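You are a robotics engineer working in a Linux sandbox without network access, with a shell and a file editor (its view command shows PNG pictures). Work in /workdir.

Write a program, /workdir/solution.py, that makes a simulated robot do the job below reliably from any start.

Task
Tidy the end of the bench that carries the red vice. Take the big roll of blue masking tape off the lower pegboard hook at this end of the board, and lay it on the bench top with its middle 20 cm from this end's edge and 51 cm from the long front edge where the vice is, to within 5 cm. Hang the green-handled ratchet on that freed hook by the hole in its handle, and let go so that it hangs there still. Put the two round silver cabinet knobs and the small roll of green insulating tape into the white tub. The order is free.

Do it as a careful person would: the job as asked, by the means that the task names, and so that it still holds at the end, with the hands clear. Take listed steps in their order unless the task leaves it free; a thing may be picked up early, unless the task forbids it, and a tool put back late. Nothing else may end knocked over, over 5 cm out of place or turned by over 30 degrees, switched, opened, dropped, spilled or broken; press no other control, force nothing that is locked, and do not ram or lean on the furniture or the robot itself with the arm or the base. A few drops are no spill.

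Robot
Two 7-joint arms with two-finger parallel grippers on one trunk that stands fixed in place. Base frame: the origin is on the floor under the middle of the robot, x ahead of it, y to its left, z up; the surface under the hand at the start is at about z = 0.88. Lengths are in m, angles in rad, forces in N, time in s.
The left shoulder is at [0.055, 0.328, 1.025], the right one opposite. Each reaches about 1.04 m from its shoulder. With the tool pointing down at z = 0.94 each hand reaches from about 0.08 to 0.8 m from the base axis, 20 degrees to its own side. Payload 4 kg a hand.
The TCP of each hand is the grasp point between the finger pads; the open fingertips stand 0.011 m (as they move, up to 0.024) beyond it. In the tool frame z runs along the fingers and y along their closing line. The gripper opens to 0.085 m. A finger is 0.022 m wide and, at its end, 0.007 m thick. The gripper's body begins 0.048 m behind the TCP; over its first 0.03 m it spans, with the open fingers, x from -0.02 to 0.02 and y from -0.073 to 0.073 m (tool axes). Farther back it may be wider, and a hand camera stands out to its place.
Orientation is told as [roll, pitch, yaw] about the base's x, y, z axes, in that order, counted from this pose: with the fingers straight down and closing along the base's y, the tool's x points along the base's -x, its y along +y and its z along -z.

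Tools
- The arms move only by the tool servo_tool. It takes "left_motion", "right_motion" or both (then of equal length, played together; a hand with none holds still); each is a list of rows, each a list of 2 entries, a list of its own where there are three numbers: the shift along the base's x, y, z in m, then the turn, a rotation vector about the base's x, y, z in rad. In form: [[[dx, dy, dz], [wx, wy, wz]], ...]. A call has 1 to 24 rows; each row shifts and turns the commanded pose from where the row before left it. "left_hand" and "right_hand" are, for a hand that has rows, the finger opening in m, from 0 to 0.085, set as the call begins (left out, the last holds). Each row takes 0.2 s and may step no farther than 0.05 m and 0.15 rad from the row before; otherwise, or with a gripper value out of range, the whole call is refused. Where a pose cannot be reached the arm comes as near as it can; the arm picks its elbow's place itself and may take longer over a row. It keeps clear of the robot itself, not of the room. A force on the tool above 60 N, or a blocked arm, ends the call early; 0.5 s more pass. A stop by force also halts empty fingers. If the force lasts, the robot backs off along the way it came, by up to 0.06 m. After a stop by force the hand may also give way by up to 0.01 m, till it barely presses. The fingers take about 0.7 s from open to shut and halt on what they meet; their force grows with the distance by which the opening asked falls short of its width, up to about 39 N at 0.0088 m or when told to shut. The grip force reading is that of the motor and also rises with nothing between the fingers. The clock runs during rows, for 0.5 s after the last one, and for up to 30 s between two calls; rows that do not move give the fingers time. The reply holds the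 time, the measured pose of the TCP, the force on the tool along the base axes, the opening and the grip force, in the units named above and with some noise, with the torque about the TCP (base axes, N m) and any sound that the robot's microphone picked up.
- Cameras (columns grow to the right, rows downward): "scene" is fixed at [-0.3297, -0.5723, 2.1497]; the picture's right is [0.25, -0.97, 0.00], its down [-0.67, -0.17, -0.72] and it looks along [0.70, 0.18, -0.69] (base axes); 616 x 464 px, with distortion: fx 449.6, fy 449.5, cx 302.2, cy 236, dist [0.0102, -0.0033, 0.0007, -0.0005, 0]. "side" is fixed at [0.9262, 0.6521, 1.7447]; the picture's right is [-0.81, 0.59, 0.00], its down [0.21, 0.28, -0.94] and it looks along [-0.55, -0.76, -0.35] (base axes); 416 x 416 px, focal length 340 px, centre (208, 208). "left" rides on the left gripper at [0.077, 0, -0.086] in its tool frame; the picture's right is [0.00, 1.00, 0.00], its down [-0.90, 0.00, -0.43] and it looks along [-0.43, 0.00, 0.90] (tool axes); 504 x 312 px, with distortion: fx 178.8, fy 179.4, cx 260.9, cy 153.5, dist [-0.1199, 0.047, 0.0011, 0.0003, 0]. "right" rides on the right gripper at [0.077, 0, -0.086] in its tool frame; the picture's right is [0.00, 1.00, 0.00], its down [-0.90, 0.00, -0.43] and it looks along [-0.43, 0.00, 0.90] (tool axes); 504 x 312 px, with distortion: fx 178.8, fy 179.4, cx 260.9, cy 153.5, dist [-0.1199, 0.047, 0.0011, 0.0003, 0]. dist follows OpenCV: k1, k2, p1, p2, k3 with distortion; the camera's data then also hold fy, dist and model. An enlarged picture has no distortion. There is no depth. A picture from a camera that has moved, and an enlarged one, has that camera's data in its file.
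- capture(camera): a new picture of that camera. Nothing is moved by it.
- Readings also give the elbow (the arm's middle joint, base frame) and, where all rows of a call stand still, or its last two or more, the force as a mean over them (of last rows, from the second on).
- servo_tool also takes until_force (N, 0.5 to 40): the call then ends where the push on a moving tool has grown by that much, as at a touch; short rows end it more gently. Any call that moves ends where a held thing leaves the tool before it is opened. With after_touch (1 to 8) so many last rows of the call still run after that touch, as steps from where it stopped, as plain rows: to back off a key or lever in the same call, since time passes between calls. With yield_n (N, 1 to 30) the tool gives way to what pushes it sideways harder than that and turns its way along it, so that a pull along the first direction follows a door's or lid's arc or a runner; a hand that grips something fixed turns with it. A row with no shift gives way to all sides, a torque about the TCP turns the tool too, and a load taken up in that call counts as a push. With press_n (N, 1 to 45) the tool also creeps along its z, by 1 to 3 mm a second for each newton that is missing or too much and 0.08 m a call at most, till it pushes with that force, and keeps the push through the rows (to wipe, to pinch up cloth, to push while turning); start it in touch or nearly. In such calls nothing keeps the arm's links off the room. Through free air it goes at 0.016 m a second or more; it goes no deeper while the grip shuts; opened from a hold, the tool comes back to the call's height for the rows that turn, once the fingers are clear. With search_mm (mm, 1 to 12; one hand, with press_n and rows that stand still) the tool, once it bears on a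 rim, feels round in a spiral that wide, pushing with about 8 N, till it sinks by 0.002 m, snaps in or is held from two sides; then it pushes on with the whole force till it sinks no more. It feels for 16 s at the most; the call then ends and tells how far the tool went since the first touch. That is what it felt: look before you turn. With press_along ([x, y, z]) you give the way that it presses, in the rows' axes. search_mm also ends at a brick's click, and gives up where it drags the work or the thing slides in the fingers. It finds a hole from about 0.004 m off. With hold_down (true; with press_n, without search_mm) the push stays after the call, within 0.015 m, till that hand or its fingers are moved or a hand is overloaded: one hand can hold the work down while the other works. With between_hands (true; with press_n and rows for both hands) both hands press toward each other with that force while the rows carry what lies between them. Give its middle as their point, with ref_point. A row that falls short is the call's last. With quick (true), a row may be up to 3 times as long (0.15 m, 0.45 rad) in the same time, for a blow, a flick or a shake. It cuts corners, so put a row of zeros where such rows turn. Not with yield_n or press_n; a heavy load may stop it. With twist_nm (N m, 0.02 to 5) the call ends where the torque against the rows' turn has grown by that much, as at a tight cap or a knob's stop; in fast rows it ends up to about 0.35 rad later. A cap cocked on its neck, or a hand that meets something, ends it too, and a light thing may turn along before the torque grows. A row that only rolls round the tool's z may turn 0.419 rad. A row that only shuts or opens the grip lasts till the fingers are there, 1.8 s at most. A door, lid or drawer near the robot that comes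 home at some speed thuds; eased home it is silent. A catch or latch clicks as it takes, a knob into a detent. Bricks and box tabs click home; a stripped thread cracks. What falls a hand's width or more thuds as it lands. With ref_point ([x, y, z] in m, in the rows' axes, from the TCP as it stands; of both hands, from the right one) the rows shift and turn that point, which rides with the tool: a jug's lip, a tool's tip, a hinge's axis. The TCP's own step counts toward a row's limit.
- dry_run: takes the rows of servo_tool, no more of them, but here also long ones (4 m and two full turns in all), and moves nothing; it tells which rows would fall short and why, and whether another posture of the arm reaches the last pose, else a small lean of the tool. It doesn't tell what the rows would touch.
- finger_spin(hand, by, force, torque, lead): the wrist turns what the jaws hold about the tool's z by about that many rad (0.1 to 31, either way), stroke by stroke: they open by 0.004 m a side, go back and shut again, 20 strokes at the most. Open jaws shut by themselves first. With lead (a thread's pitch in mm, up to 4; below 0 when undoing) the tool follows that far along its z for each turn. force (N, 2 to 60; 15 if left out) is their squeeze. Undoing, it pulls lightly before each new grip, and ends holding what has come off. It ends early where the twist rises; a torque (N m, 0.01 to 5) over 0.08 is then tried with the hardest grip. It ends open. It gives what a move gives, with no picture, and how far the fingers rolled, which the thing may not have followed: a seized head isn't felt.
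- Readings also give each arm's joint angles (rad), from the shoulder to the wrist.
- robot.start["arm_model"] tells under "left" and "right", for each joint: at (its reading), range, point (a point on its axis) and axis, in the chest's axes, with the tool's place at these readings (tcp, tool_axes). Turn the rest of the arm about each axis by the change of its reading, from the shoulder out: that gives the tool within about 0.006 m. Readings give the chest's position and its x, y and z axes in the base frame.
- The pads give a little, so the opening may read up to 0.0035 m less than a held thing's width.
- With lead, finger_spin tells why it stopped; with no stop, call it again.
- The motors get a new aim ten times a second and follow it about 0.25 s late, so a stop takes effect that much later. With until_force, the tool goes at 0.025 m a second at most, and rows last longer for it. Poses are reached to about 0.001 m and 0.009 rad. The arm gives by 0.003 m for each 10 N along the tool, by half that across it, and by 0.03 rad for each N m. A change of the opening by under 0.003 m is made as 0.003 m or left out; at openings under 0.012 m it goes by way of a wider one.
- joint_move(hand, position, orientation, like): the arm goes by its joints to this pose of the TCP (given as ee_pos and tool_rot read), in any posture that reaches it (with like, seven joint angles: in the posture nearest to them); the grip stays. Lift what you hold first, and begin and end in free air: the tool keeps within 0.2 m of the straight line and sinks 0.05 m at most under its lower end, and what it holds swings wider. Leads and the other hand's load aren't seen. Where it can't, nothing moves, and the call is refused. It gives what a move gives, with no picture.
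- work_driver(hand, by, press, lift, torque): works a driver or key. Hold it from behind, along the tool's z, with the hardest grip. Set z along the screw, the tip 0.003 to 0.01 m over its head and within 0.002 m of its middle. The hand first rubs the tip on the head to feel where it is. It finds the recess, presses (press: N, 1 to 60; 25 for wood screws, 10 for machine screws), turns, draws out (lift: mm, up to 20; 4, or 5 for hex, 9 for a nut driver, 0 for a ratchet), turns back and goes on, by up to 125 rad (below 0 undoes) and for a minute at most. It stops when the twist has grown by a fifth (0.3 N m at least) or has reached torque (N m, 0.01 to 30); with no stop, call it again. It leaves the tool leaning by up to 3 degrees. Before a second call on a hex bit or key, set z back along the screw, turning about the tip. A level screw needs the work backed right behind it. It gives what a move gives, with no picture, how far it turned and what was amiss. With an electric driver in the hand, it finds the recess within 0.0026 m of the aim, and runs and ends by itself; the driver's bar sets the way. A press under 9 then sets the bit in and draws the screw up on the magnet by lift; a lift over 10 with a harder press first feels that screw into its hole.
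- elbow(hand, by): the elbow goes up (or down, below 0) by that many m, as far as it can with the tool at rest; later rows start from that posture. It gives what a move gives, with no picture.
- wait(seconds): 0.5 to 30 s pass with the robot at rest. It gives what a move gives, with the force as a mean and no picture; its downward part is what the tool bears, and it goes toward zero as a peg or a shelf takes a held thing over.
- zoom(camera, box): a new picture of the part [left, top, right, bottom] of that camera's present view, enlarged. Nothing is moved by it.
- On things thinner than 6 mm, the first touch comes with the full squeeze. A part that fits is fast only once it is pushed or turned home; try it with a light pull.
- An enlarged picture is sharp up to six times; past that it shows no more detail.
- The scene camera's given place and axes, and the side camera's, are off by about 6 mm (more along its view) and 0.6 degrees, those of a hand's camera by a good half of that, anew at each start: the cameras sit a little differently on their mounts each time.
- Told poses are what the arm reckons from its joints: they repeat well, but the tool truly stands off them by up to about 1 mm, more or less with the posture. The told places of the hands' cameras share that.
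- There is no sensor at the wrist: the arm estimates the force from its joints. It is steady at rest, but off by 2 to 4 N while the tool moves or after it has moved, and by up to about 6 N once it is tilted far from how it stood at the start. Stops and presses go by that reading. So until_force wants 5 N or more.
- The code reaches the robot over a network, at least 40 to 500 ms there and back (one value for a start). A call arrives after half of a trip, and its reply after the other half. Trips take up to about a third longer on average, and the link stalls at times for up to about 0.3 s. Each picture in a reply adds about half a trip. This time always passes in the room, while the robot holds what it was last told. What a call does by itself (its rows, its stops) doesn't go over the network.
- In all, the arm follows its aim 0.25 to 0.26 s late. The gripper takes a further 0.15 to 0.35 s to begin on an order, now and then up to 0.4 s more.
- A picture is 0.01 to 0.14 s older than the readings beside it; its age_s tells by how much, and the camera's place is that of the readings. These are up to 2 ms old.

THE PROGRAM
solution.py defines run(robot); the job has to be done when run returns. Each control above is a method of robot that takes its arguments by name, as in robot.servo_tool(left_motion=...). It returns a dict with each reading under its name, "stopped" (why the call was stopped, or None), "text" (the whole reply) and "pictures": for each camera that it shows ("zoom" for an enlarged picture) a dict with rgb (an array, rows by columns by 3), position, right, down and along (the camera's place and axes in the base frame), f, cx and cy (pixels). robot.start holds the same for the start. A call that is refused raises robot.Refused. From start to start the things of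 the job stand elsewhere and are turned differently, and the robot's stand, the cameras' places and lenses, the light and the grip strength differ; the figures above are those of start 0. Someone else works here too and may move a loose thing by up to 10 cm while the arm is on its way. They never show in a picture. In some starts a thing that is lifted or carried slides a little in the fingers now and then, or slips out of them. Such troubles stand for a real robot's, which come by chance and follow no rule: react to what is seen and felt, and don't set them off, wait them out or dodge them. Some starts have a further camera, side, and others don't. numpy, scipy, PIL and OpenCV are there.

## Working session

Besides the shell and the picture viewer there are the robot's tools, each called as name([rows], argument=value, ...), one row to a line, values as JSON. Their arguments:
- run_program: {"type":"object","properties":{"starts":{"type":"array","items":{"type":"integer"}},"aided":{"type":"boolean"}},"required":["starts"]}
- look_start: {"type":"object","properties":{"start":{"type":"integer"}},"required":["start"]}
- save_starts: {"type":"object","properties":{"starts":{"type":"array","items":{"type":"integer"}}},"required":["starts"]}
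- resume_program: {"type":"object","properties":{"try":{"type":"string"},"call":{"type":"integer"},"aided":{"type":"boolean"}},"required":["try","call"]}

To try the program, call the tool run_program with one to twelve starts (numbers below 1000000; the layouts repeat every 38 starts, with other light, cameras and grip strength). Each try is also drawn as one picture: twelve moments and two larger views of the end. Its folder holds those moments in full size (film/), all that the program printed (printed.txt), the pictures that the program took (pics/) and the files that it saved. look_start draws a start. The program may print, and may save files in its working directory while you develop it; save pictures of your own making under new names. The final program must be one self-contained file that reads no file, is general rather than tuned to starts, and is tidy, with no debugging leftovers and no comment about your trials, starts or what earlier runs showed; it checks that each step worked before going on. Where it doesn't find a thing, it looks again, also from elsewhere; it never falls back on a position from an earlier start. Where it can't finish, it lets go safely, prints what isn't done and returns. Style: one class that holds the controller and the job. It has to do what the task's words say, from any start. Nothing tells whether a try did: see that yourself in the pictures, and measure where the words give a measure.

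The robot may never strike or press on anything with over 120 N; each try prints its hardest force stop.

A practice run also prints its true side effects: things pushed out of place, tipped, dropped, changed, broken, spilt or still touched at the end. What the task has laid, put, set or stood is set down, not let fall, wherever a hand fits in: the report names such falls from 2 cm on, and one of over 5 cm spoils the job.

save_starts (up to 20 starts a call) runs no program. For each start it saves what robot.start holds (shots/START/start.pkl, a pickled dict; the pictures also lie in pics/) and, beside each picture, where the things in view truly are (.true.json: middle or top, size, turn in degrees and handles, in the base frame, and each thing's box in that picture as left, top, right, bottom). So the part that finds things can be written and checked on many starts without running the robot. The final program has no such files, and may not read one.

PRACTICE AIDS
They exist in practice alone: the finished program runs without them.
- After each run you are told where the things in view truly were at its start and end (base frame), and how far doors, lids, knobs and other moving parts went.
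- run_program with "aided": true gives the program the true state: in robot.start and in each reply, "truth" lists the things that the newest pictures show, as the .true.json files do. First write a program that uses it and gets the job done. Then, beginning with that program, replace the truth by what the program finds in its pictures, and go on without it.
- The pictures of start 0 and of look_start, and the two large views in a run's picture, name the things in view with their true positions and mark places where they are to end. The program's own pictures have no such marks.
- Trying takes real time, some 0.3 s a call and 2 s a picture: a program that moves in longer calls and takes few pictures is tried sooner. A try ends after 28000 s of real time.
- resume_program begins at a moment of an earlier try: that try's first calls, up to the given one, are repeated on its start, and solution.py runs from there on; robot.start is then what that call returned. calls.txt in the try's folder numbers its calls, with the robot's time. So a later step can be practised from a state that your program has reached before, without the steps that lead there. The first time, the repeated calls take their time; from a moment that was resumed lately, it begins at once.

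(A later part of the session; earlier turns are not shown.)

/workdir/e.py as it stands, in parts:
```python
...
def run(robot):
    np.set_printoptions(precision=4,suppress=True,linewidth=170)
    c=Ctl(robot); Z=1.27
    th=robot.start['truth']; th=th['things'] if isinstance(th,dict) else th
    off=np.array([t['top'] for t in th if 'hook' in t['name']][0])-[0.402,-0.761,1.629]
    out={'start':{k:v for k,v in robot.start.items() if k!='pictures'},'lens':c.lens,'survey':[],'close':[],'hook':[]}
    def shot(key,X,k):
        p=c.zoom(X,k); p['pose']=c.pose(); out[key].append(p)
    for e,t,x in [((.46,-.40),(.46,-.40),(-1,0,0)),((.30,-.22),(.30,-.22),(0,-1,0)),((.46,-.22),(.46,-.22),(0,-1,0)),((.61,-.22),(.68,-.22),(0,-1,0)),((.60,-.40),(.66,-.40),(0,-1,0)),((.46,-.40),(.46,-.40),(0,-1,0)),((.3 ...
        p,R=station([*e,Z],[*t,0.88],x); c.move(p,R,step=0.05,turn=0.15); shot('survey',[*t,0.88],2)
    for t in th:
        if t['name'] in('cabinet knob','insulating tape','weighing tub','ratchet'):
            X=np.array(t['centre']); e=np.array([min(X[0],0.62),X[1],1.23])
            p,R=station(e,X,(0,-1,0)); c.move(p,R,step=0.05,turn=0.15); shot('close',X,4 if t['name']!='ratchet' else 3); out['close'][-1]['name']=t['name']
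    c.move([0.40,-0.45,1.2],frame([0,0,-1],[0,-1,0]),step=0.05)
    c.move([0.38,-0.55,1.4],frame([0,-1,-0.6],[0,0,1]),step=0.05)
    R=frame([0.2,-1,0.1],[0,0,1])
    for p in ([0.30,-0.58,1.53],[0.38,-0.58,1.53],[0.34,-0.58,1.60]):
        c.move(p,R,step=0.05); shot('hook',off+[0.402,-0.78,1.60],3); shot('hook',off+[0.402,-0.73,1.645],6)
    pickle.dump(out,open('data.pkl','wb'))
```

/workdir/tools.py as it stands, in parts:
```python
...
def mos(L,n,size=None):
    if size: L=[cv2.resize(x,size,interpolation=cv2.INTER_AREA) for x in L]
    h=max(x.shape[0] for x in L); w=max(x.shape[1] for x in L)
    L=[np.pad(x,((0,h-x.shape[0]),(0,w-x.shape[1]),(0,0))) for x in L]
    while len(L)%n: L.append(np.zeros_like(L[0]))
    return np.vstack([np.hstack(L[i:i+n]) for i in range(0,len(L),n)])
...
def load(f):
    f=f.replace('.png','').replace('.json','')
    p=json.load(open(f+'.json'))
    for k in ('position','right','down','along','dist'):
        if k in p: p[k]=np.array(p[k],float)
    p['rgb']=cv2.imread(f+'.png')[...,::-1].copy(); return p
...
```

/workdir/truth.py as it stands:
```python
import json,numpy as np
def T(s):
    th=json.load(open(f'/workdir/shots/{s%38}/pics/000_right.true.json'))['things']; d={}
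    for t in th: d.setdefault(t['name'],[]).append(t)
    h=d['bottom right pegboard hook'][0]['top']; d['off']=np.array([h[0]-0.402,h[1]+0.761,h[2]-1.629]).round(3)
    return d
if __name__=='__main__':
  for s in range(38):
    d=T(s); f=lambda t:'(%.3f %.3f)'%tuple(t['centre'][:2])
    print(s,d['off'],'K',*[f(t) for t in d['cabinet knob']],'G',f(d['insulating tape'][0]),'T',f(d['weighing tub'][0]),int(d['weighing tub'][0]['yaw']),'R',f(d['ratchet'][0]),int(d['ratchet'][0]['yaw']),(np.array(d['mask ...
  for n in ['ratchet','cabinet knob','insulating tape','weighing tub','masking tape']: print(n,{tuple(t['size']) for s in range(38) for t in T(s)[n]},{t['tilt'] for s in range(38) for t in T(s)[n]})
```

run_program(starts=[0,15,8], aided=true)

```text
start 0: the program ran to its end; ended at 45 s after 41 calls; force stops 0; side effects: none; picture: runs/018_start0/film.png
truly, at the start (base frame, m): masking tape middle [0.402, -0.794, 1.591], turned -11.0 degrees; ratchet middle [0.469, -0.521, 0.896], turned 169.0 degrees; bottom right pegboard hook top [0.402, -0.761, 1.629], turned 180.0 degrees; insulating tape middle [0.371, -0.331, 0.889], turned -139.0 degrees; weighing tub inside top [0.5, -0.383, 0.883], turned -84.0 degrees; cabinet knob middle [0.448, -0.197, 0.892], turned 44.0 degrees; cabinet knob middle [0.223, -0.349, 0.892], turned 155.0 degrees; weighing tub middle [0.5, -0.383, 0.905], turned -84.0 degrees; vice jaw middle [0.34, -0.097, 0.958], slid to 0.0 (shut 0.0, open 0.064); vice screw handle middle [0.316, -0.007, 0.93], turned to 0.0 degrees (shut 0.0, open 3840.0); bench grinder wheels middle [0.77, -0.43, 1.005], turned to 0.0 degrees (shut 0.0, open 180.0)
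truly, at the end (base frame, m): masking tape middle [0.402, -0.794, 1.591], turned -11.0 degrees; machine bench top top [1.4, -0.47, 0.88], turned 180.0 degrees; ratchet middle [0.469, -0.521, 0.896], turned 169.0 degrees; bottom right pegboard hook top [0.402, -0.761, 1.629], turned 180.0 degrees; insulating tape middle [0.371, -0.331, 0.889], turned -139.0 degrees; weighing tub inside top [0.5, -0.383, 0.883], turned -84.0 degrees; cabinet knob middle [0.448, -0.197, 0.892], turned 44.0 degrees; cabinet knob middle [0.223, -0.349, 0.892], turned 155.0 degrees; cross screwdriver middle [0.402, -0.799, 1.788], turned -124.0 degrees; vice screw handle middle [0.316, -0.007, 0.93], turned to 0.0 degrees (shut 0.0, open 3840.0); rubber mallet middle [0.733, -0.8, 1.73], turned 89.0 degrees
truly, parts that move: vice jaw slides from 0 (shut) to 64 (open) mm: 0 at the start, 0 to 0 on the way, 0 at the end; vice screw handle turns from 0 (shut) to 3840 (open) degrees: 0 at the start, 0 to 0 on the way, 0 at the end; bench grinder wheels turns from 0 (shut) to 180 (open) degrees: 0 at the start, 0 to 0 on the way, 0 at the end; bench grinder switch turns from -7 (shut) to 7 (open) degrees: -7 at the start, -7 to -7 on the way, -7 at the end
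0.239  1.731 -1.784] F [1.9, 1.2, -1.0] [-0.24, 0.23, -0.16] open 0.0851 0.1 t 15.9
at [ 0.2994 -0.5156  1.1745] err [-0.6  0.1  0.4] [ 0.005 -0.003  0.004] q [-2.384  0.15  -1.998  1.508  0.262  1.637 -1.155] F [1.0, 1.3, 1.6] [-0.19, 0.26, 0.03] open 0.0851 0.1 t 17.6
at [ 0.4455 -0.5083  1.1718] err [ 0.5 -0.1 -0.8] [-0.001  0.01  -0.002] q [-2.761 -0.354 -1.958  1.225 -0.236  1.628 -0.852] F [1.3, 2.1, 1.2] [-0.42, 0.15, -0.06] open 0.0851 0.1 t 19.1
at [ 0.5747 -0.4931  1.1716] err [-0.6  0.1  0.9] [0.002 0.002 0.003] q [-2.897 -0.567 -2.037  0.934 -0.438  1.639 -0.955] F [2.5, 1.0, 1.3] [-0.24, 0.34, -0.11] open 0.0851 0.2 t 21.4
at [ 0.4686 -0.4568  1.1339] err [-0.4 -0.1 -0.2] [ 0.004 -0.002  0.001] q [-2.667 -0.422 -1.955  1.276 -0.284  1.606 -0.932] F [2.2, 3.9, -0.2] [-0.58, 0.24, 0.01] open 0.0851 0.1 t 23.6
at [ 0.3708 -0.2672  1.1344] err [-0.2 -0.5  0.3] [-0.001 -0.002  0.   ] q [-1.744 -0.145 -1.84   1.527  0.     1.588 -1.67 ] F [0.5, -0.7, 0.5] [0.02, -0.03, 0.1] open 0.0851 0.1 t 25.6
at [ 0.4482 -0.1327  1.134 ] err [ 0.2  0.  -0.1] [-0.     0.002  0.001] q [-2.03  -0.518 -2.002  1.136 -0.333  1.766 -1.663] F [-1.4, 3.3, -0.4] [-0.6, -0.19, 0.06] open 0.0851 0.0 t 27.5
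at [ 0.223  -0.2838  1.1339] err [ 0.   0.9 -0.2] [-0.     0.003  0.001] q [-1.478  0.442 -2.456  1.817  0.351  1.789 -2.553] F [0.6, 1.6, 1.1] [-0.31, 0.07, -0.02] open 0.0851 0.0 t 30.7
at [ 0.5001 -0.3182  1.1343] err [0.1 0.5 0.2] [-0.     0.002  0.001] q [-0.531  0.574 -1.283  1.178  0.675  1.827 -2.133] F [0.3, 2.3, 1.5] [-0.28, 0.0, -0.07] open 0.0851 0.1 t 33.8
at [ 0.3994 -0.4499  1.2004] err [-0.6  0.1  0.4] [0.002 0.    0.   ] q [-1.234  0.476 -1.602  1.199  0.506  1.913 -1.758] F [0.3, 2.8, -1.1] [-0.42, 0.11, -0.05] open 0.0851 0.0 t 35.7
at [ 0.3799 -0.5498  1.3993] err [-0.1  0.2 -0.7] [ 0.004 -0.001 -0.   ] q [-0.62   0.147 -0.944  1.1    1.251  1.988 -1.361] F [1.8, 0.7, 1.6] [0.05, 0.21, -0.33] open 0.0851 0.1 t 39.0
at [ 0.3007 -0.5801  1.5295] err [ 0.7 -0.1 -0.5] [0.003 0.001 0.001] q [-0.761 -0.375 -0.545  1.611  1.358  1.169 -1.306] F [2.9, 2.7, 2.5] [0.3, 0.1, -0.92] open 0.0851 0.0 t 41.0
at [ 0.3803 -0.5798  1.5299] err [ 0.3  0.2 -0.1] [ 0.004  0.    -0.   ] q [-0.829 -0.14  -0.829  1.47   1.525  1.375 -1.391] F [1.4, 2.5, 3.6] [0.3, 0.16, -0.72] open 0.0851 0.2 t 42.5
at [ 0.3403 -0.5799  1.6005] err [0.3 0.1 0.5] [0.005 0.002 0.004] q [-0.806 -0.197 -0.712  1.267  1.407  1.312 -1.129] F [4.2, 1.5, 0.9] [0.2, 0.1, -1.14] open 0.0851 0.0 t 44.0

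start 15: the program ran to its end; ended at 41 s after 41 calls; force stops 0; side effects: none; picture: runs/018_start15/film.png
truly, at the start (base frame, m): masking tape middle [0.552, -0.844, 1.591], turned -11.0 degrees; ratchet middle [0.457, -0.502, 0.896], turned -26.0 degrees; bottom right pegboard hook top [0.552, -0.811, 1.629], turned 180.0 degrees; insulating tape middle [0.793, -0.218, 0.889], turned -128.0 degrees; weighing tub inside top [0.651, -0.223, 0.883], turned -17.0 degrees; cabinet knob middle [0.366, -0.213, 0.892], turned -176.0 degrees; cabinet knob middle [0.665, -0.463, 0.892], turned 106.0 degrees; vice jaw middle [0.49, -0.147, 0.958], slid to 0.0 (shut 0.0, open 0.064); vice screw handle middle [0.466, -0.057, 0.93], turned to 0.0 degrees (shut 0.0, open 3840.0); weighing tub middle [0.651, -0.223, 0.905], turned -17.0 degrees
truly, at the end (base frame, m): masking tape middle [0.552, -0.844, 1.591], turned -11.0 degrees; machine bench top top [1.55, -0.52, 0.88], turned 180.0 degrees; ratchet middle [0.457, -0.502, 0.896], turned -26.0 degrees; bottom right pegboard hook top [0.552, -0.811, 1.629], turned 180.0 degrees; insulating tape middle [0.793, -0.218, 0.889], turned -128.0 degrees; weighing tub inside top [0.651, -0.223, 0.883], turned -17.0 degrees; cabinet knob middle [0.366, -0.213, 0.892], turned -176.0 degrees; cabinet knob middle [0.665, -0.463, 0.892], turned 106.0 degrees; cross screwdriver middle [0.552, -0.849, 1.788], turned -124.0 degrees; vice screw handle middle [0.466, -0.057, 0.93], turned to 0.0 degrees (shut 0.0, open 3840.0)
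truly, parts that move: vice jaw slides from 0 (shut) to 64 (open) mm: 0 at the start, 0 to 0 on the way, 0 at the end; vice screw handle turns from 0 (shut) to 3840 (open) degrees: 0 at the start, 0 to 0 on the way, 0 at the end; bench grinder wheels turns from 0 (shut) to 180 (open) degrees: 0 at the start, 0 to 0 on the way, 0 at the end; bench grinder switch turns from -7 (shut) to 7 (open) degrees: -7 at the start, -7 to -7 on the way, -7 at the end
 [-0.9, -1.4, 0.0] [0.13, -0.08, 0.04] open 0.0852 0.1 t 14.7
at [ 0.2995 -0.5149  1.1738] err [-0.5  0.8 -0.3] [0.006 0.005 0.002] q [-2.379  0.141 -1.986  1.506  0.257  1.641 -1.152] F [0.1, 0.6, -0.3] [-0.21, 0.11, 0.03] open 0.0852 0.1 t 16.2
at [ 0.4466 -0.5072  1.1722] err [ 1.6  1.  -0.4] [0.001 0.007 0.002] q [-2.751 -0.36  -1.937  1.225 -0.248  1.628 -0.841] F [-1.5, 0.6, 0.3] [-0.24, -0.1, 0.12] open 0.0852 0.1 t 17.7
at [ 0.5754 -0.4917  1.1701] err [ 0.1  1.5 -0.6] [ 0.003  0.009 -0.003] q [-2.899 -0.574 -2.033  0.925 -0.443  1.649 -0.963] F [-1.0, -0.8, -1.4] [0.04, -0.15, -0.04] open 0.0852 0.0 t 19.1
at [ 0.4567 -0.4372  1.1344] err [-0.3  0.5  0.3] [-0.    -0.002  0.   ] q [-2.559 -0.391 -1.913  1.325 -0.255  1.593 -0.981] F [-0.3, -0.4, 0.3] [-0.08, -0.1, -0.05] open 0.0852 0.0 t 20.5
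at [ 0.663  -0.1543  1.1463] err [-0.4 -0.6  1.8] [ 0.002  0.    -0.001] q [-2.255 -0.675 -1.972  0.974 -0.499  1.342 -1.592] F [0.5, -0.4, 0.6] [0.1, 0.04, -0.08] open 0.0852 0.1 t 23.6
at [ 0.3659 -0.1491  1.1344] err [-0.1 -0.4  0.3] [-0.001  0.    -0.002] q [-1.66  -0.361 -1.813  1.389 -0.213  1.684 -1.763] F [-1.2, -0.4, -0.1] [0.01, -0.11, -0.04] open 0.0852 0.0 t 26.2
at [ 0.6325 -0.3989  1.1344] err [-0.2 -0.2 -0.6] [ 0.001  0.007 -0.001] q [-2.852 -0.698 -2.08   0.796 -0.555  1.716 -1.138] F [0.7, -2.2, -1.3] [0.32, 0.12, -0.04] open 0.0852 0.1 t 28.5
at [ 0.629  -0.16    1.1352] err [-0.1 -1.3  0.6] [ 0.005 -0.003 -0.005] q [-2.585 -0.819 -2.114  0.476 -0.613  1.934 -1.627] F [-1.0, -0.4, -0.9] [-0.05, -0.06, -0.05] open 0.0852 0.1 t 30.9
at [ 0.4002 -0.4515  1.2006] err [ 0.2 -1.5  0.6] [0.003 0.003 0.   ] q [-2.695 -0.274 -1.927  1.196 -0.267  1.843 -0.887] F [0.2, 0.0, 0.0] [0.03, 0.05, -0.04] open 0.0852 0.0 t 33.4
at [ 0.3803 -0.5497  1.4003] err [0.3 0.3 0.3] [0.002 0.002 0.001] q [-2.037 -0.278 -1.634  1.093  0.665  1.59  -1.058] F [0.2, -1.1, 0.0] [-0.04, 0.35, -0.49] open 0.0852 0.0 t 36.6
at [ 0.3003 -0.5803  1.5305] err [ 0.3 -0.3  0.5] [-0.     0.002  0.002] q [-1.183 -0.499 -0.637  1.611  1.093  0.888 -1.187] F [1.8, -2.7, 0.6] [-0.3, 0.71, -1.19] open 0.0852 0.0 t 38.6
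at [ 0.3801 -0.5808  1.5303] err [ 0.1 -0.8  0.3] [ 0.002  0.002 -0.002] q [-1.461 -0.363 -1.037  1.468  1.183  1.007 -1.3  ] F [1.3, -1.4, 1.9] [-0.02, 0.7, -1.04] open 0.0852 0.0 t 40.0
at [ 0.3407 -0.5807  1.6001] err [ 0.7 -0.7  0.1] [0.004 0.003 0.003] q [-1.309 -0.332 -0.866  1.267  1.096  1.065 -1.04 ] F [0.3, -1.2, 3.3] [0.29, 0.66, -1.07] open 0.0852 0.1 t 41.2

start 8: the program ran to its end; ended at 56 s after 41 calls; force stops 0; side effects: none; picture: runs/018_start8/film.png
truly, at the start (base frame, m): masking tape middle [0.352, -0.844, 1.591], turned -11.0 degrees; ratchet middle [0.319, -0.575, 0.896], turned 7.0 degrees; bottom right pegboard hook top [0.352, -0.811, 1.629], turned 180.0 degrees; insulating tape middle [0.469, -0.221, 0.889], turned 5.0 degrees; weighing tub inside top [0.417, -0.366, 0.883], turned -124.0 degrees; cabinet knob middle [0.506, -0.585, 0.892], turned 62.0 degrees; cabinet knob middle [0.211, -0.27, 0.892], turned -158.0 degrees; weighing tub middle [0.417, -0.366, 0.905], turned -124.0 degrees; vice jaw middle [0.29, -0.147, 0.958], slid to 0.0 (shut 0.0, open 0.064); vice screw handle middle [0.266, -0.057, 0.93], turned to 0.0 degrees (shut 0.0, open 3840.0); bench grinder wheels middle [0.72, -0.48, 1.005], turned to 0.0 degrees (shut 0.0, open 180.0); bench grinder switch middle [0.72, -0.405, 0.908], turned to -7.0 degrees (shut -7.0, open 7.0)
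truly, at the end (base frame, m): masking tape middle [0.352, -0.844, 1.591], turned -11.0 degrees; machine bench top top [1.35, -0.52, 0.88], turned 180.0 degrees; ratchet middle [0.319, -0.575, 0.896], turned 7.0 degrees; bottom right pegboard hook top [0.352, -0.811, 1.629], turned 180.0 degrees; insulating tape middle [0.469, -0.221, 0.889], turned 5.0 degrees; weighing tub inside top [0.417, -0.366, 0.883], turned -124.0 degrees; cabinet knob middle [0.506, -0.585, 0.892], turned 62.0 degrees; cabinet knob middle [0.211, -0.27, 0.892], turned -158.0 degrees; cross screwdriver middle [0.352, -0.849, 1.788], turned -124.0 degrees; rubber mallet middle [0.683, -0.85, 1.73], turned 89.0 degrees
truly, parts that move: vice jaw slides from 0 (shut) to 64 (open) mm: 0 at the start, 0 to 0 on the way, 0 at the end; vice screw handle turns from 0 (shut) to 3840 (open) degrees: 0 at the start, 0 to 0 on the way, 0 at the end; bench grinder wheels turns from 0 (shut) to 180 (open) degrees: 0 at the start, 0 to 0 on the way, 0 at the end; bench grinder switch turns from -7 (shut) to 7 (open) degrees: -7 at the start, -7 to -7 on the way, -7 at the end
1.2, 0.2] [0.17, 0.28, 0.0] open 0.0852 0.1 t 17.9
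at [ 0.2994 -0.5155  1.1746] err [-0.6  0.2  0.5] [0.005 0.002 0.003] q [-2.318  0.162 -1.958  1.504  0.278  1.648 -1.18 ] F [-1.0, -0.6, 0.3] [-0.24, -0.09, 0.04] open 0.0852 0.0 t 20.1
at [ 0.4435 -0.5087  1.1726] err [-1.5 -0.5 -0. ] [ 0.003 -0.001  0.004] q [-2.724 -0.363 -1.887  1.236 -0.267  1.627 -0.819] F [0.5, 0.9, 0.2] [-0.41, 0.18, -0.26] open 0.0852 0.1 t 22.9
at [ 0.5737 -0.4938  1.1703] err [-1.6 -0.6 -0.4] [ 0.     0.006 -0.007] q [-2.885 -0.581 -1.991  0.935 -0.466  1.648 -0.946] F [-1.1, -1.6, 0.7] [-0.02, -0.07, -0.18] open 0.0852 0.1 t 24.8
at [ 0.3189 -0.5111  1.1346] err [-0.1 -0.4  0.5] [-0.003 -0.004 -0.003] q [-2.215  0.113 -1.827  1.611  0.241  1.504 -1.194] F [0.2, 0.8, -0.8] [-0.31, 0.19, 0.05] open 0.0852 0.1 t 28.3
at [ 0.4679 -0.1581  1.1357] err [-1.1 -1.4  1.6] [-0.001 -0.002 -0.004] q [-2.157 -0.487 -2.138  1.119 -0.269  1.744 -1.656] F [-0.8, 0.8, 0.5] [-0.16, 0.07, -0.08] open 0.0852 0.0 t 32.0
at [ 0.5057 -0.523   1.1352] err [-0.3 -2.3  1.1] [ 0.002 -0.    -0.002] q [-2.993 -0.51  -2.143  1.084 -0.325  1.656 -0.852] F [-1.0, -0.7, 0.4] [0.07, 0.01, 0.12] open 0.0852 0.0 t 35.1
at [ 0.2103 -0.2059  1.1352] err [-0.7 -0.2  1.1] [-0.001 -0.     0.   ] q [-1.944  0.216 -2.803  1.759  0.164  1.693 -2.429] F [-0.8, 0.7, 0.1] [-0.25, -0.03, -0.02] open 0.0852 0.1 t 39.2
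at [ 0.4152 -0.3012  1.1343] err [-1.8  0.5  0.2] [-0.    -0.002  0.   ] q [-2.32  -0.173 -2.306  1.445  0.012  1.578 -1.564] F [-0.1, -0.4, 0.9] [-0.12, 0.17, 0.15] open 0.0852 0.1 t 42.3
at [ 0.3982 -0.4498  1.2001] err [-1.8  0.2  0.1] [ 0.     0.    -0.002] q [-2.8   -0.206 -2.155  1.21  -0.176  1.813 -0.979] F [-0.5, -0.6, 2.6] [-0.05, -0.08, 0.03] open 0.0852 0.0 t 44.5
at [ 0.3784 -0.55    1.4002] err [-1.6  0.   0.2] [ 0.    -0.005 -0.   ] q [-2.152 -0.159 -1.984  1.105  0.874  1.686 -1.183] F [0.3, -1.0, -1.3] [-0.64, 0.2, 0.02] open 0.0852 0.2 t 47.3
at [ 0.3003 -0.58    1.5306] err [0.3 0.  0.6] [ 0.002  0.001 -0.   ] q [-1.977  0.344 -2.58   1.609  1.955  1.916 -1.265] F [-0.9, -2.0, -2.4] [-1.03, 0.16, 0.21] open 0.0852 0.1 t 50.2
at [ 0.3799 -0.5797  1.5304] err [-0.1  0.3  0.4] [ 0.002  0.002 -0.004] q [-1.937  0.138 -2.248  1.471  1.794  1.653 -1.375] F [-1.6, -1.4, -0.9] [-0.8, 0.1, 0.31] open 0.0852 0.1 t 52.6
at [ 0.3394 -0.5803  1.6001] err [-0.6 -0.3  0.1] [0.007 0.002 0.001] q [-1.932  0.188 -2.381  1.269  1.88   1.71  -1.114] F [0.3, -1.2, -1.7] [-0.97, 0.17, 0.17] open 0.0852 0.1 t 54.9
```

```bash
cd /workdir; ls runs | tail -3; cat runs/*_start15/printed.txt | cut -c1-170
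```

```text
018_start0
018_start15
018_start8
at [ 0.5244 -0.4002  1.1745] err [ 0.1 -0.2  0.4] [-0.002  0.001  0.003] q [-3.058 -0.581 -2.443  0.726 -0.323  2.054 -2.724] F [-0.5, 0.6, 0.4] [-0.15, -0.01, -0.05] ope
at [ 0.2997 -0.1554  1.1748] err [-0.3  0.3  0.7] [-0.     0.002 -0.   ] q [-2.033 -0.042 -2.669  1.417  0.094  1.772 -2.19 ] F [-1.0, 2.0, 1.0] [-0.24, -0.03, -0.16] ope
at [ 0.4594 -0.1552  1.1754] err [-0.6  0.5  1.3] [-0.     0.002 -0.002] q [-2.344 -0.405 -2.508  0.997 -0.103  1.841 -1.799] F [-1.2, -0.4, 0.2] [0.02, -0.17, -0.08] ope
at [ 0.6263 -0.1562  1.176 ] err [-0.6 -0.5  0.4] [-0.     0.006 -0.004] q [-2.653 -0.735 -2.527  0.408 -0.265  1.913 -1.738] F [0.2, -0.1, 1.3] [-0.01, 0.05, 0.02] open 
at [ 0.6145 -0.3351  1.1756] err [-0.1  0.6  0.4] [-0.    -0.003 -0.001] q [-2.826 -0.571 -2.419  0.761 -0.278  1.728 -1.367] F [-0.2, -0.7, 0.8] [-0.13, 0.08, 0.01] open
at [ 0.4597 -0.3346  1.1736] err [-0.3  1.1 -0.5] [-0.    -0.     0.002] q [-2.583 -0.274 -2.388  1.197 -0.049  1.716 -1.403] F [-0.9, 0.8, 1.1] [-0.16, -0.13, 0.0] open 
at [ 0.3001 -0.3352  1.1738] err [ 0.1  0.5 -0.3] [-0.001  0.002  0.002] q [-2.304  0.18  -2.548  1.592  0.239  1.733 -1.789] F [-0.9, -1.4, 0.0] [0.13, -0.08, 0.04] open
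at [ 0.2995 -0.5149  1.1738] err [-0.5  0.8 -0.3] [0.006 0.005 0.002] q [-2.379  0.141 -1.986  1.506  0.257  1.641 -1.152] F [0.1, 0.6, -0.3] [-0.21, 0.11, 0.03] open 0.0
at [ 0.4466 -0.5072  1.1722] err [ 1.6  1.  -0.4] [0.001 0.007 0.002] q [-2.751 -0.36  -1.937  1.225 -0.248  1.628 -0.841] F [-1.5, 0.6, 0.3] [-0.24, -0.1, 0.12] open 0.0
at [ 0.5754 -0.4917  1.1701] err [ 0.1  1.5 -0.6] [ 0.003  0.009 -0.003] q [-2.899 -0.574 -2.033  0.925 -0.443  1.649 -0.963] F [-1.0, -0.8, -1.4] [0.04, -0.15, -0.04] op
at [ 0.4567 -0.4372  1.1344] err [-0.3  0.5  0.3] [-0.    -0.002  0.   ] q [-2.559 -0.391 -1.913  1.325 -0.255  1.593 -0.981] F [-0.3, -0.4, 0.3] [-0.08, -0.1, -0.05] ope
at [ 0.663  -0.1543  1.1463] err [-0.4 -0.6  1.8] [ 0.002  0.    -0.001] q [-2.255 -0.675 -1.972  0.974 -0.499  1.342 -1.592] F [0.5, -0.4, 0.6] [0.1, 0.04, -0.08] open 0
at [ 0.3659 -0.1491  1.1344] err [-0.1 -0.4  0.3] [-0.001  0.    -0.002] q [-1.66  -0.361 -1.813  1.389 -0.213  1.684 -1.763] F [-1.2, -0.4, -0.1] [0.01, -0.11, -0.04] op
at [ 0.6325 -0.3989  1.1344] err [-0.2 -0.2 -0.6] [ 0.001  0.007 -0.001] q [-2.852 -0.698 -2.08   0.796 -0.555  1.716 -1.138] F [0.7, -2.2, -1.3] [0.32, 0.12, -0.04] open
at [ 0.629  -0.16    1.1352] err [-0.1 -1.3  0.6] [ 0.005 -0.003 -0.005] q [-2.585 -0.819 -2.114  0.476 -0.613  1.934 -1.627] F [-1.0, -0.4, -0.9] [-0.05, -0.06, -0.05] o
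at [ 0.4002 -0.4515  1.2006] err [ 0.2 -1.5  0.6] [0.003 0.003 0.   ] q [-2.695 -0.274 -1.927  1.196 -0.267  1.843 -0.887] F [0.2, 0.0, 0.0] [0.03, 0.05, -0.04] open 0.08
at [ 0.3803 -0.5497  1.4003] err [0.3 0.3 0.3] [0.002 0.002 0.001] q [-2.037 -0.278 -1.634  1.093  0.665  1.59  -1.058] F [0.2, -1.1, 0.0] [-0.04, 0.35, -0.49] open 0.085
at [ 0.3003 -0.5803  1.5305] err [ 0.3 -0.3  0.5] [-0.     0.002  0.002] q [-1.183 -0.499 -0.637  1.611  1.093  0.888 -1.187] F [1.8, -2.7, 0.6] [-0.3, 0.71, -1.19] open 
at [ 0.3801 -0.5808  1.5303] err [ 0.1 -0.8  0.3] [ 0.002  0.002 -0.002] q [-1.461 -0.363 -1.037  1.468  1.183  1.007 -1.3  ] F [1.3, -1.4, 1.9] [-0.02, 0.7, -1.04] open 
at [ 0.3407 -0.5807  1.6001] err [ 0.7 -0.7  0.1] [0.004 0.003 0.003] q [-1.309 -0.332 -0.866  1.267  1.096  1.065 -1.04 ] F [0.3, -1.2, 3.3] [0.29, 0.66, -1.07] open 0.0
```

```bash
cd /workdir && cat > t.py <<'E'
from tools import *; import pickle
d=pickle.load(open(sys.argv[1]+'/data.pkl','rb'))
print(d['survey'][1].keys(),d['survey'][1]['f'],d['survey'][1]['cx'],d['survey'][1]['cy'])
L=[p['rgb'][...,::-1] for p in d['survey']+d['close']]
cv2.imwrite('view/a.png',mos(L,4))
E
python3 t.py runs/018_start0
```

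```text
dict_keys(['position', 'right', 'down', 'along', 'f', 'cx', 'cy', 'age_s', 'rgb', 'pose']) 329.5 251.9 269.8
```

View /workdir/view/a.png

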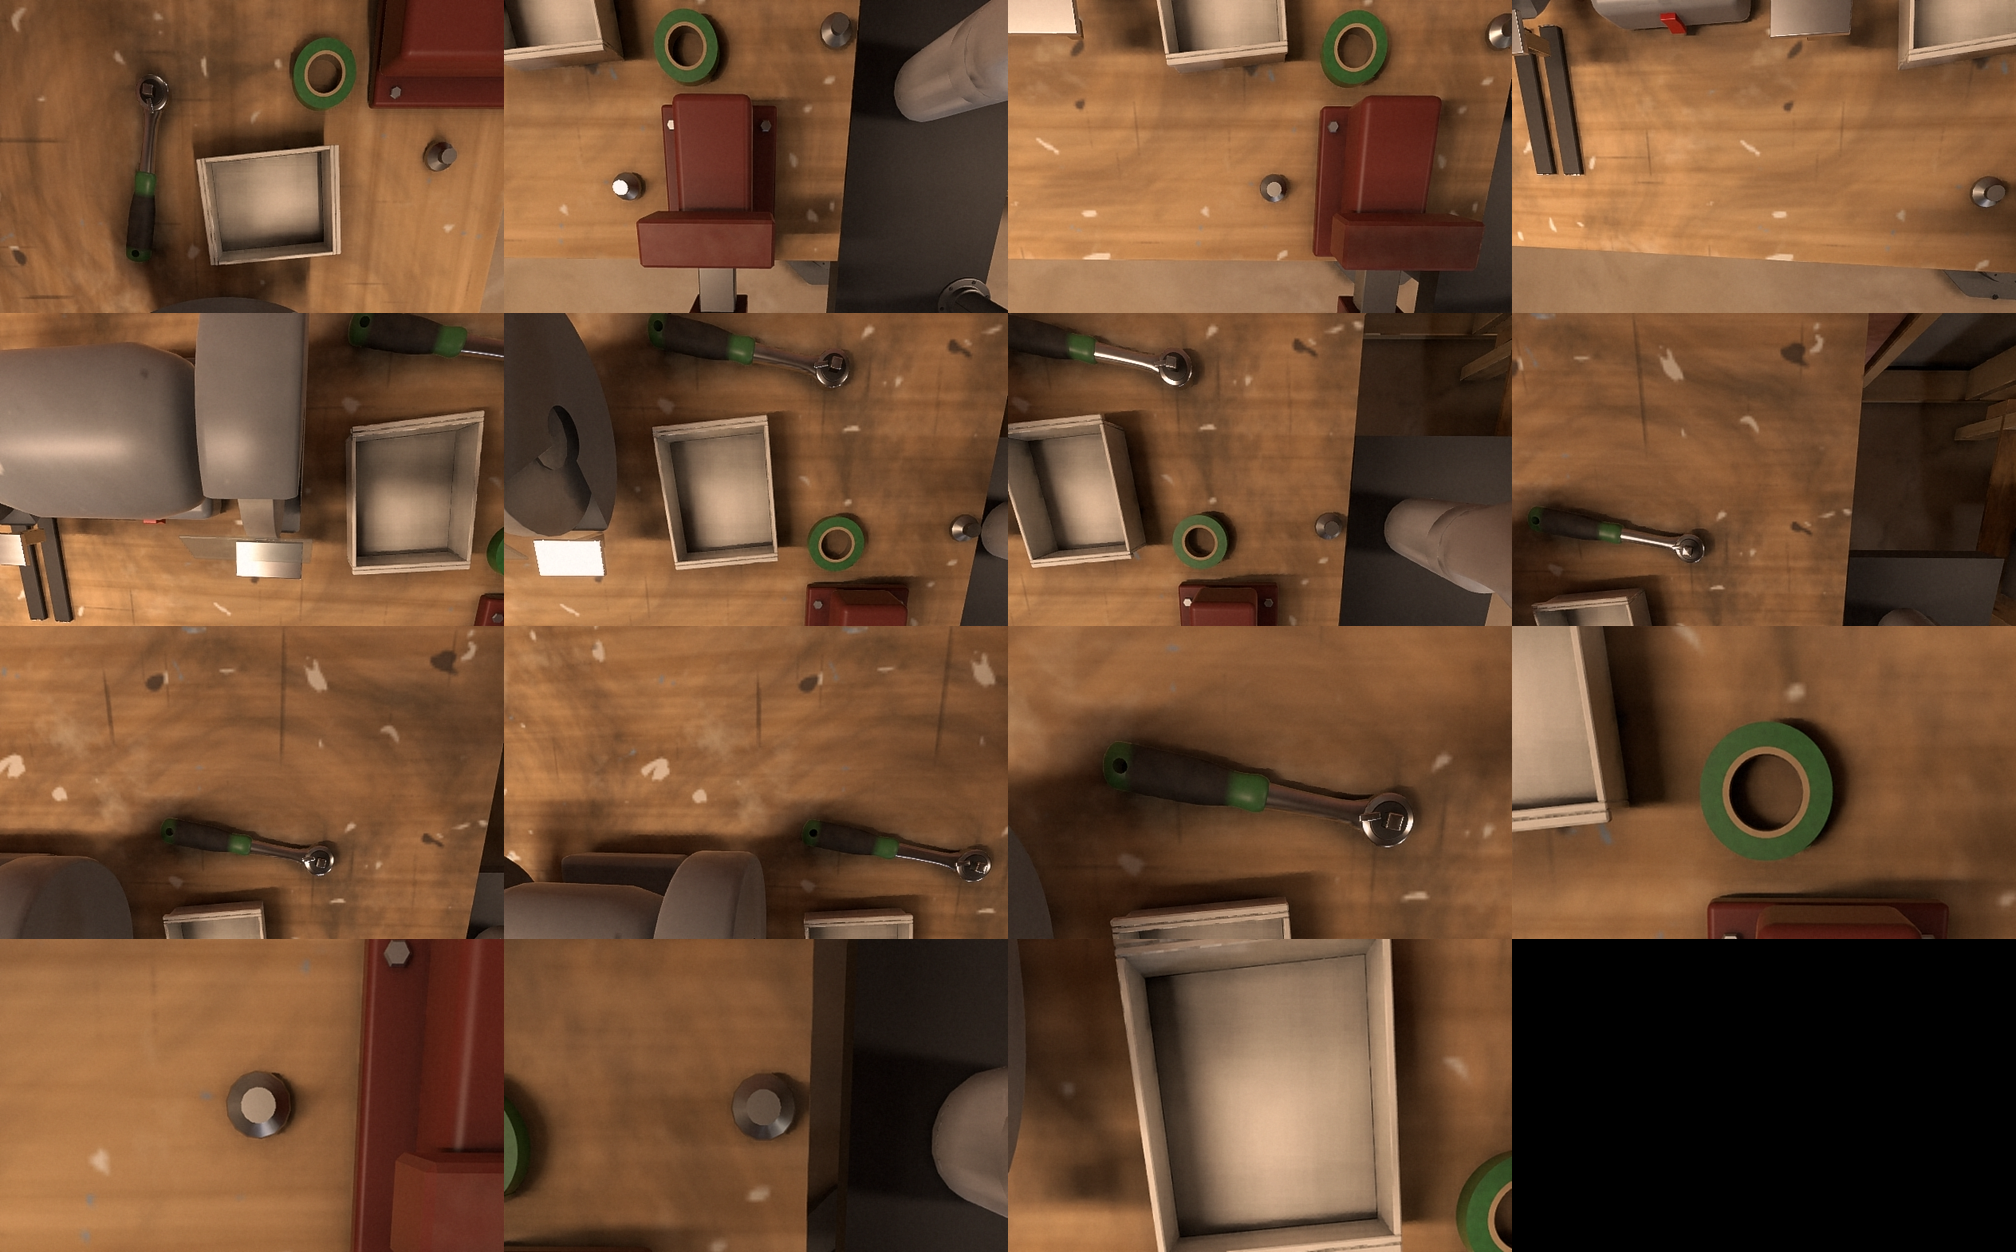

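```bash
cd /workdir && sed -i 's/c=Ctl(robot); Z=1.27/c=Ctl(robot); Z=1.27; c.quiet=True/' e.py && cat lib.py e.py > solution.py && cp e.py collect1.py
```

```text
(no output)
```

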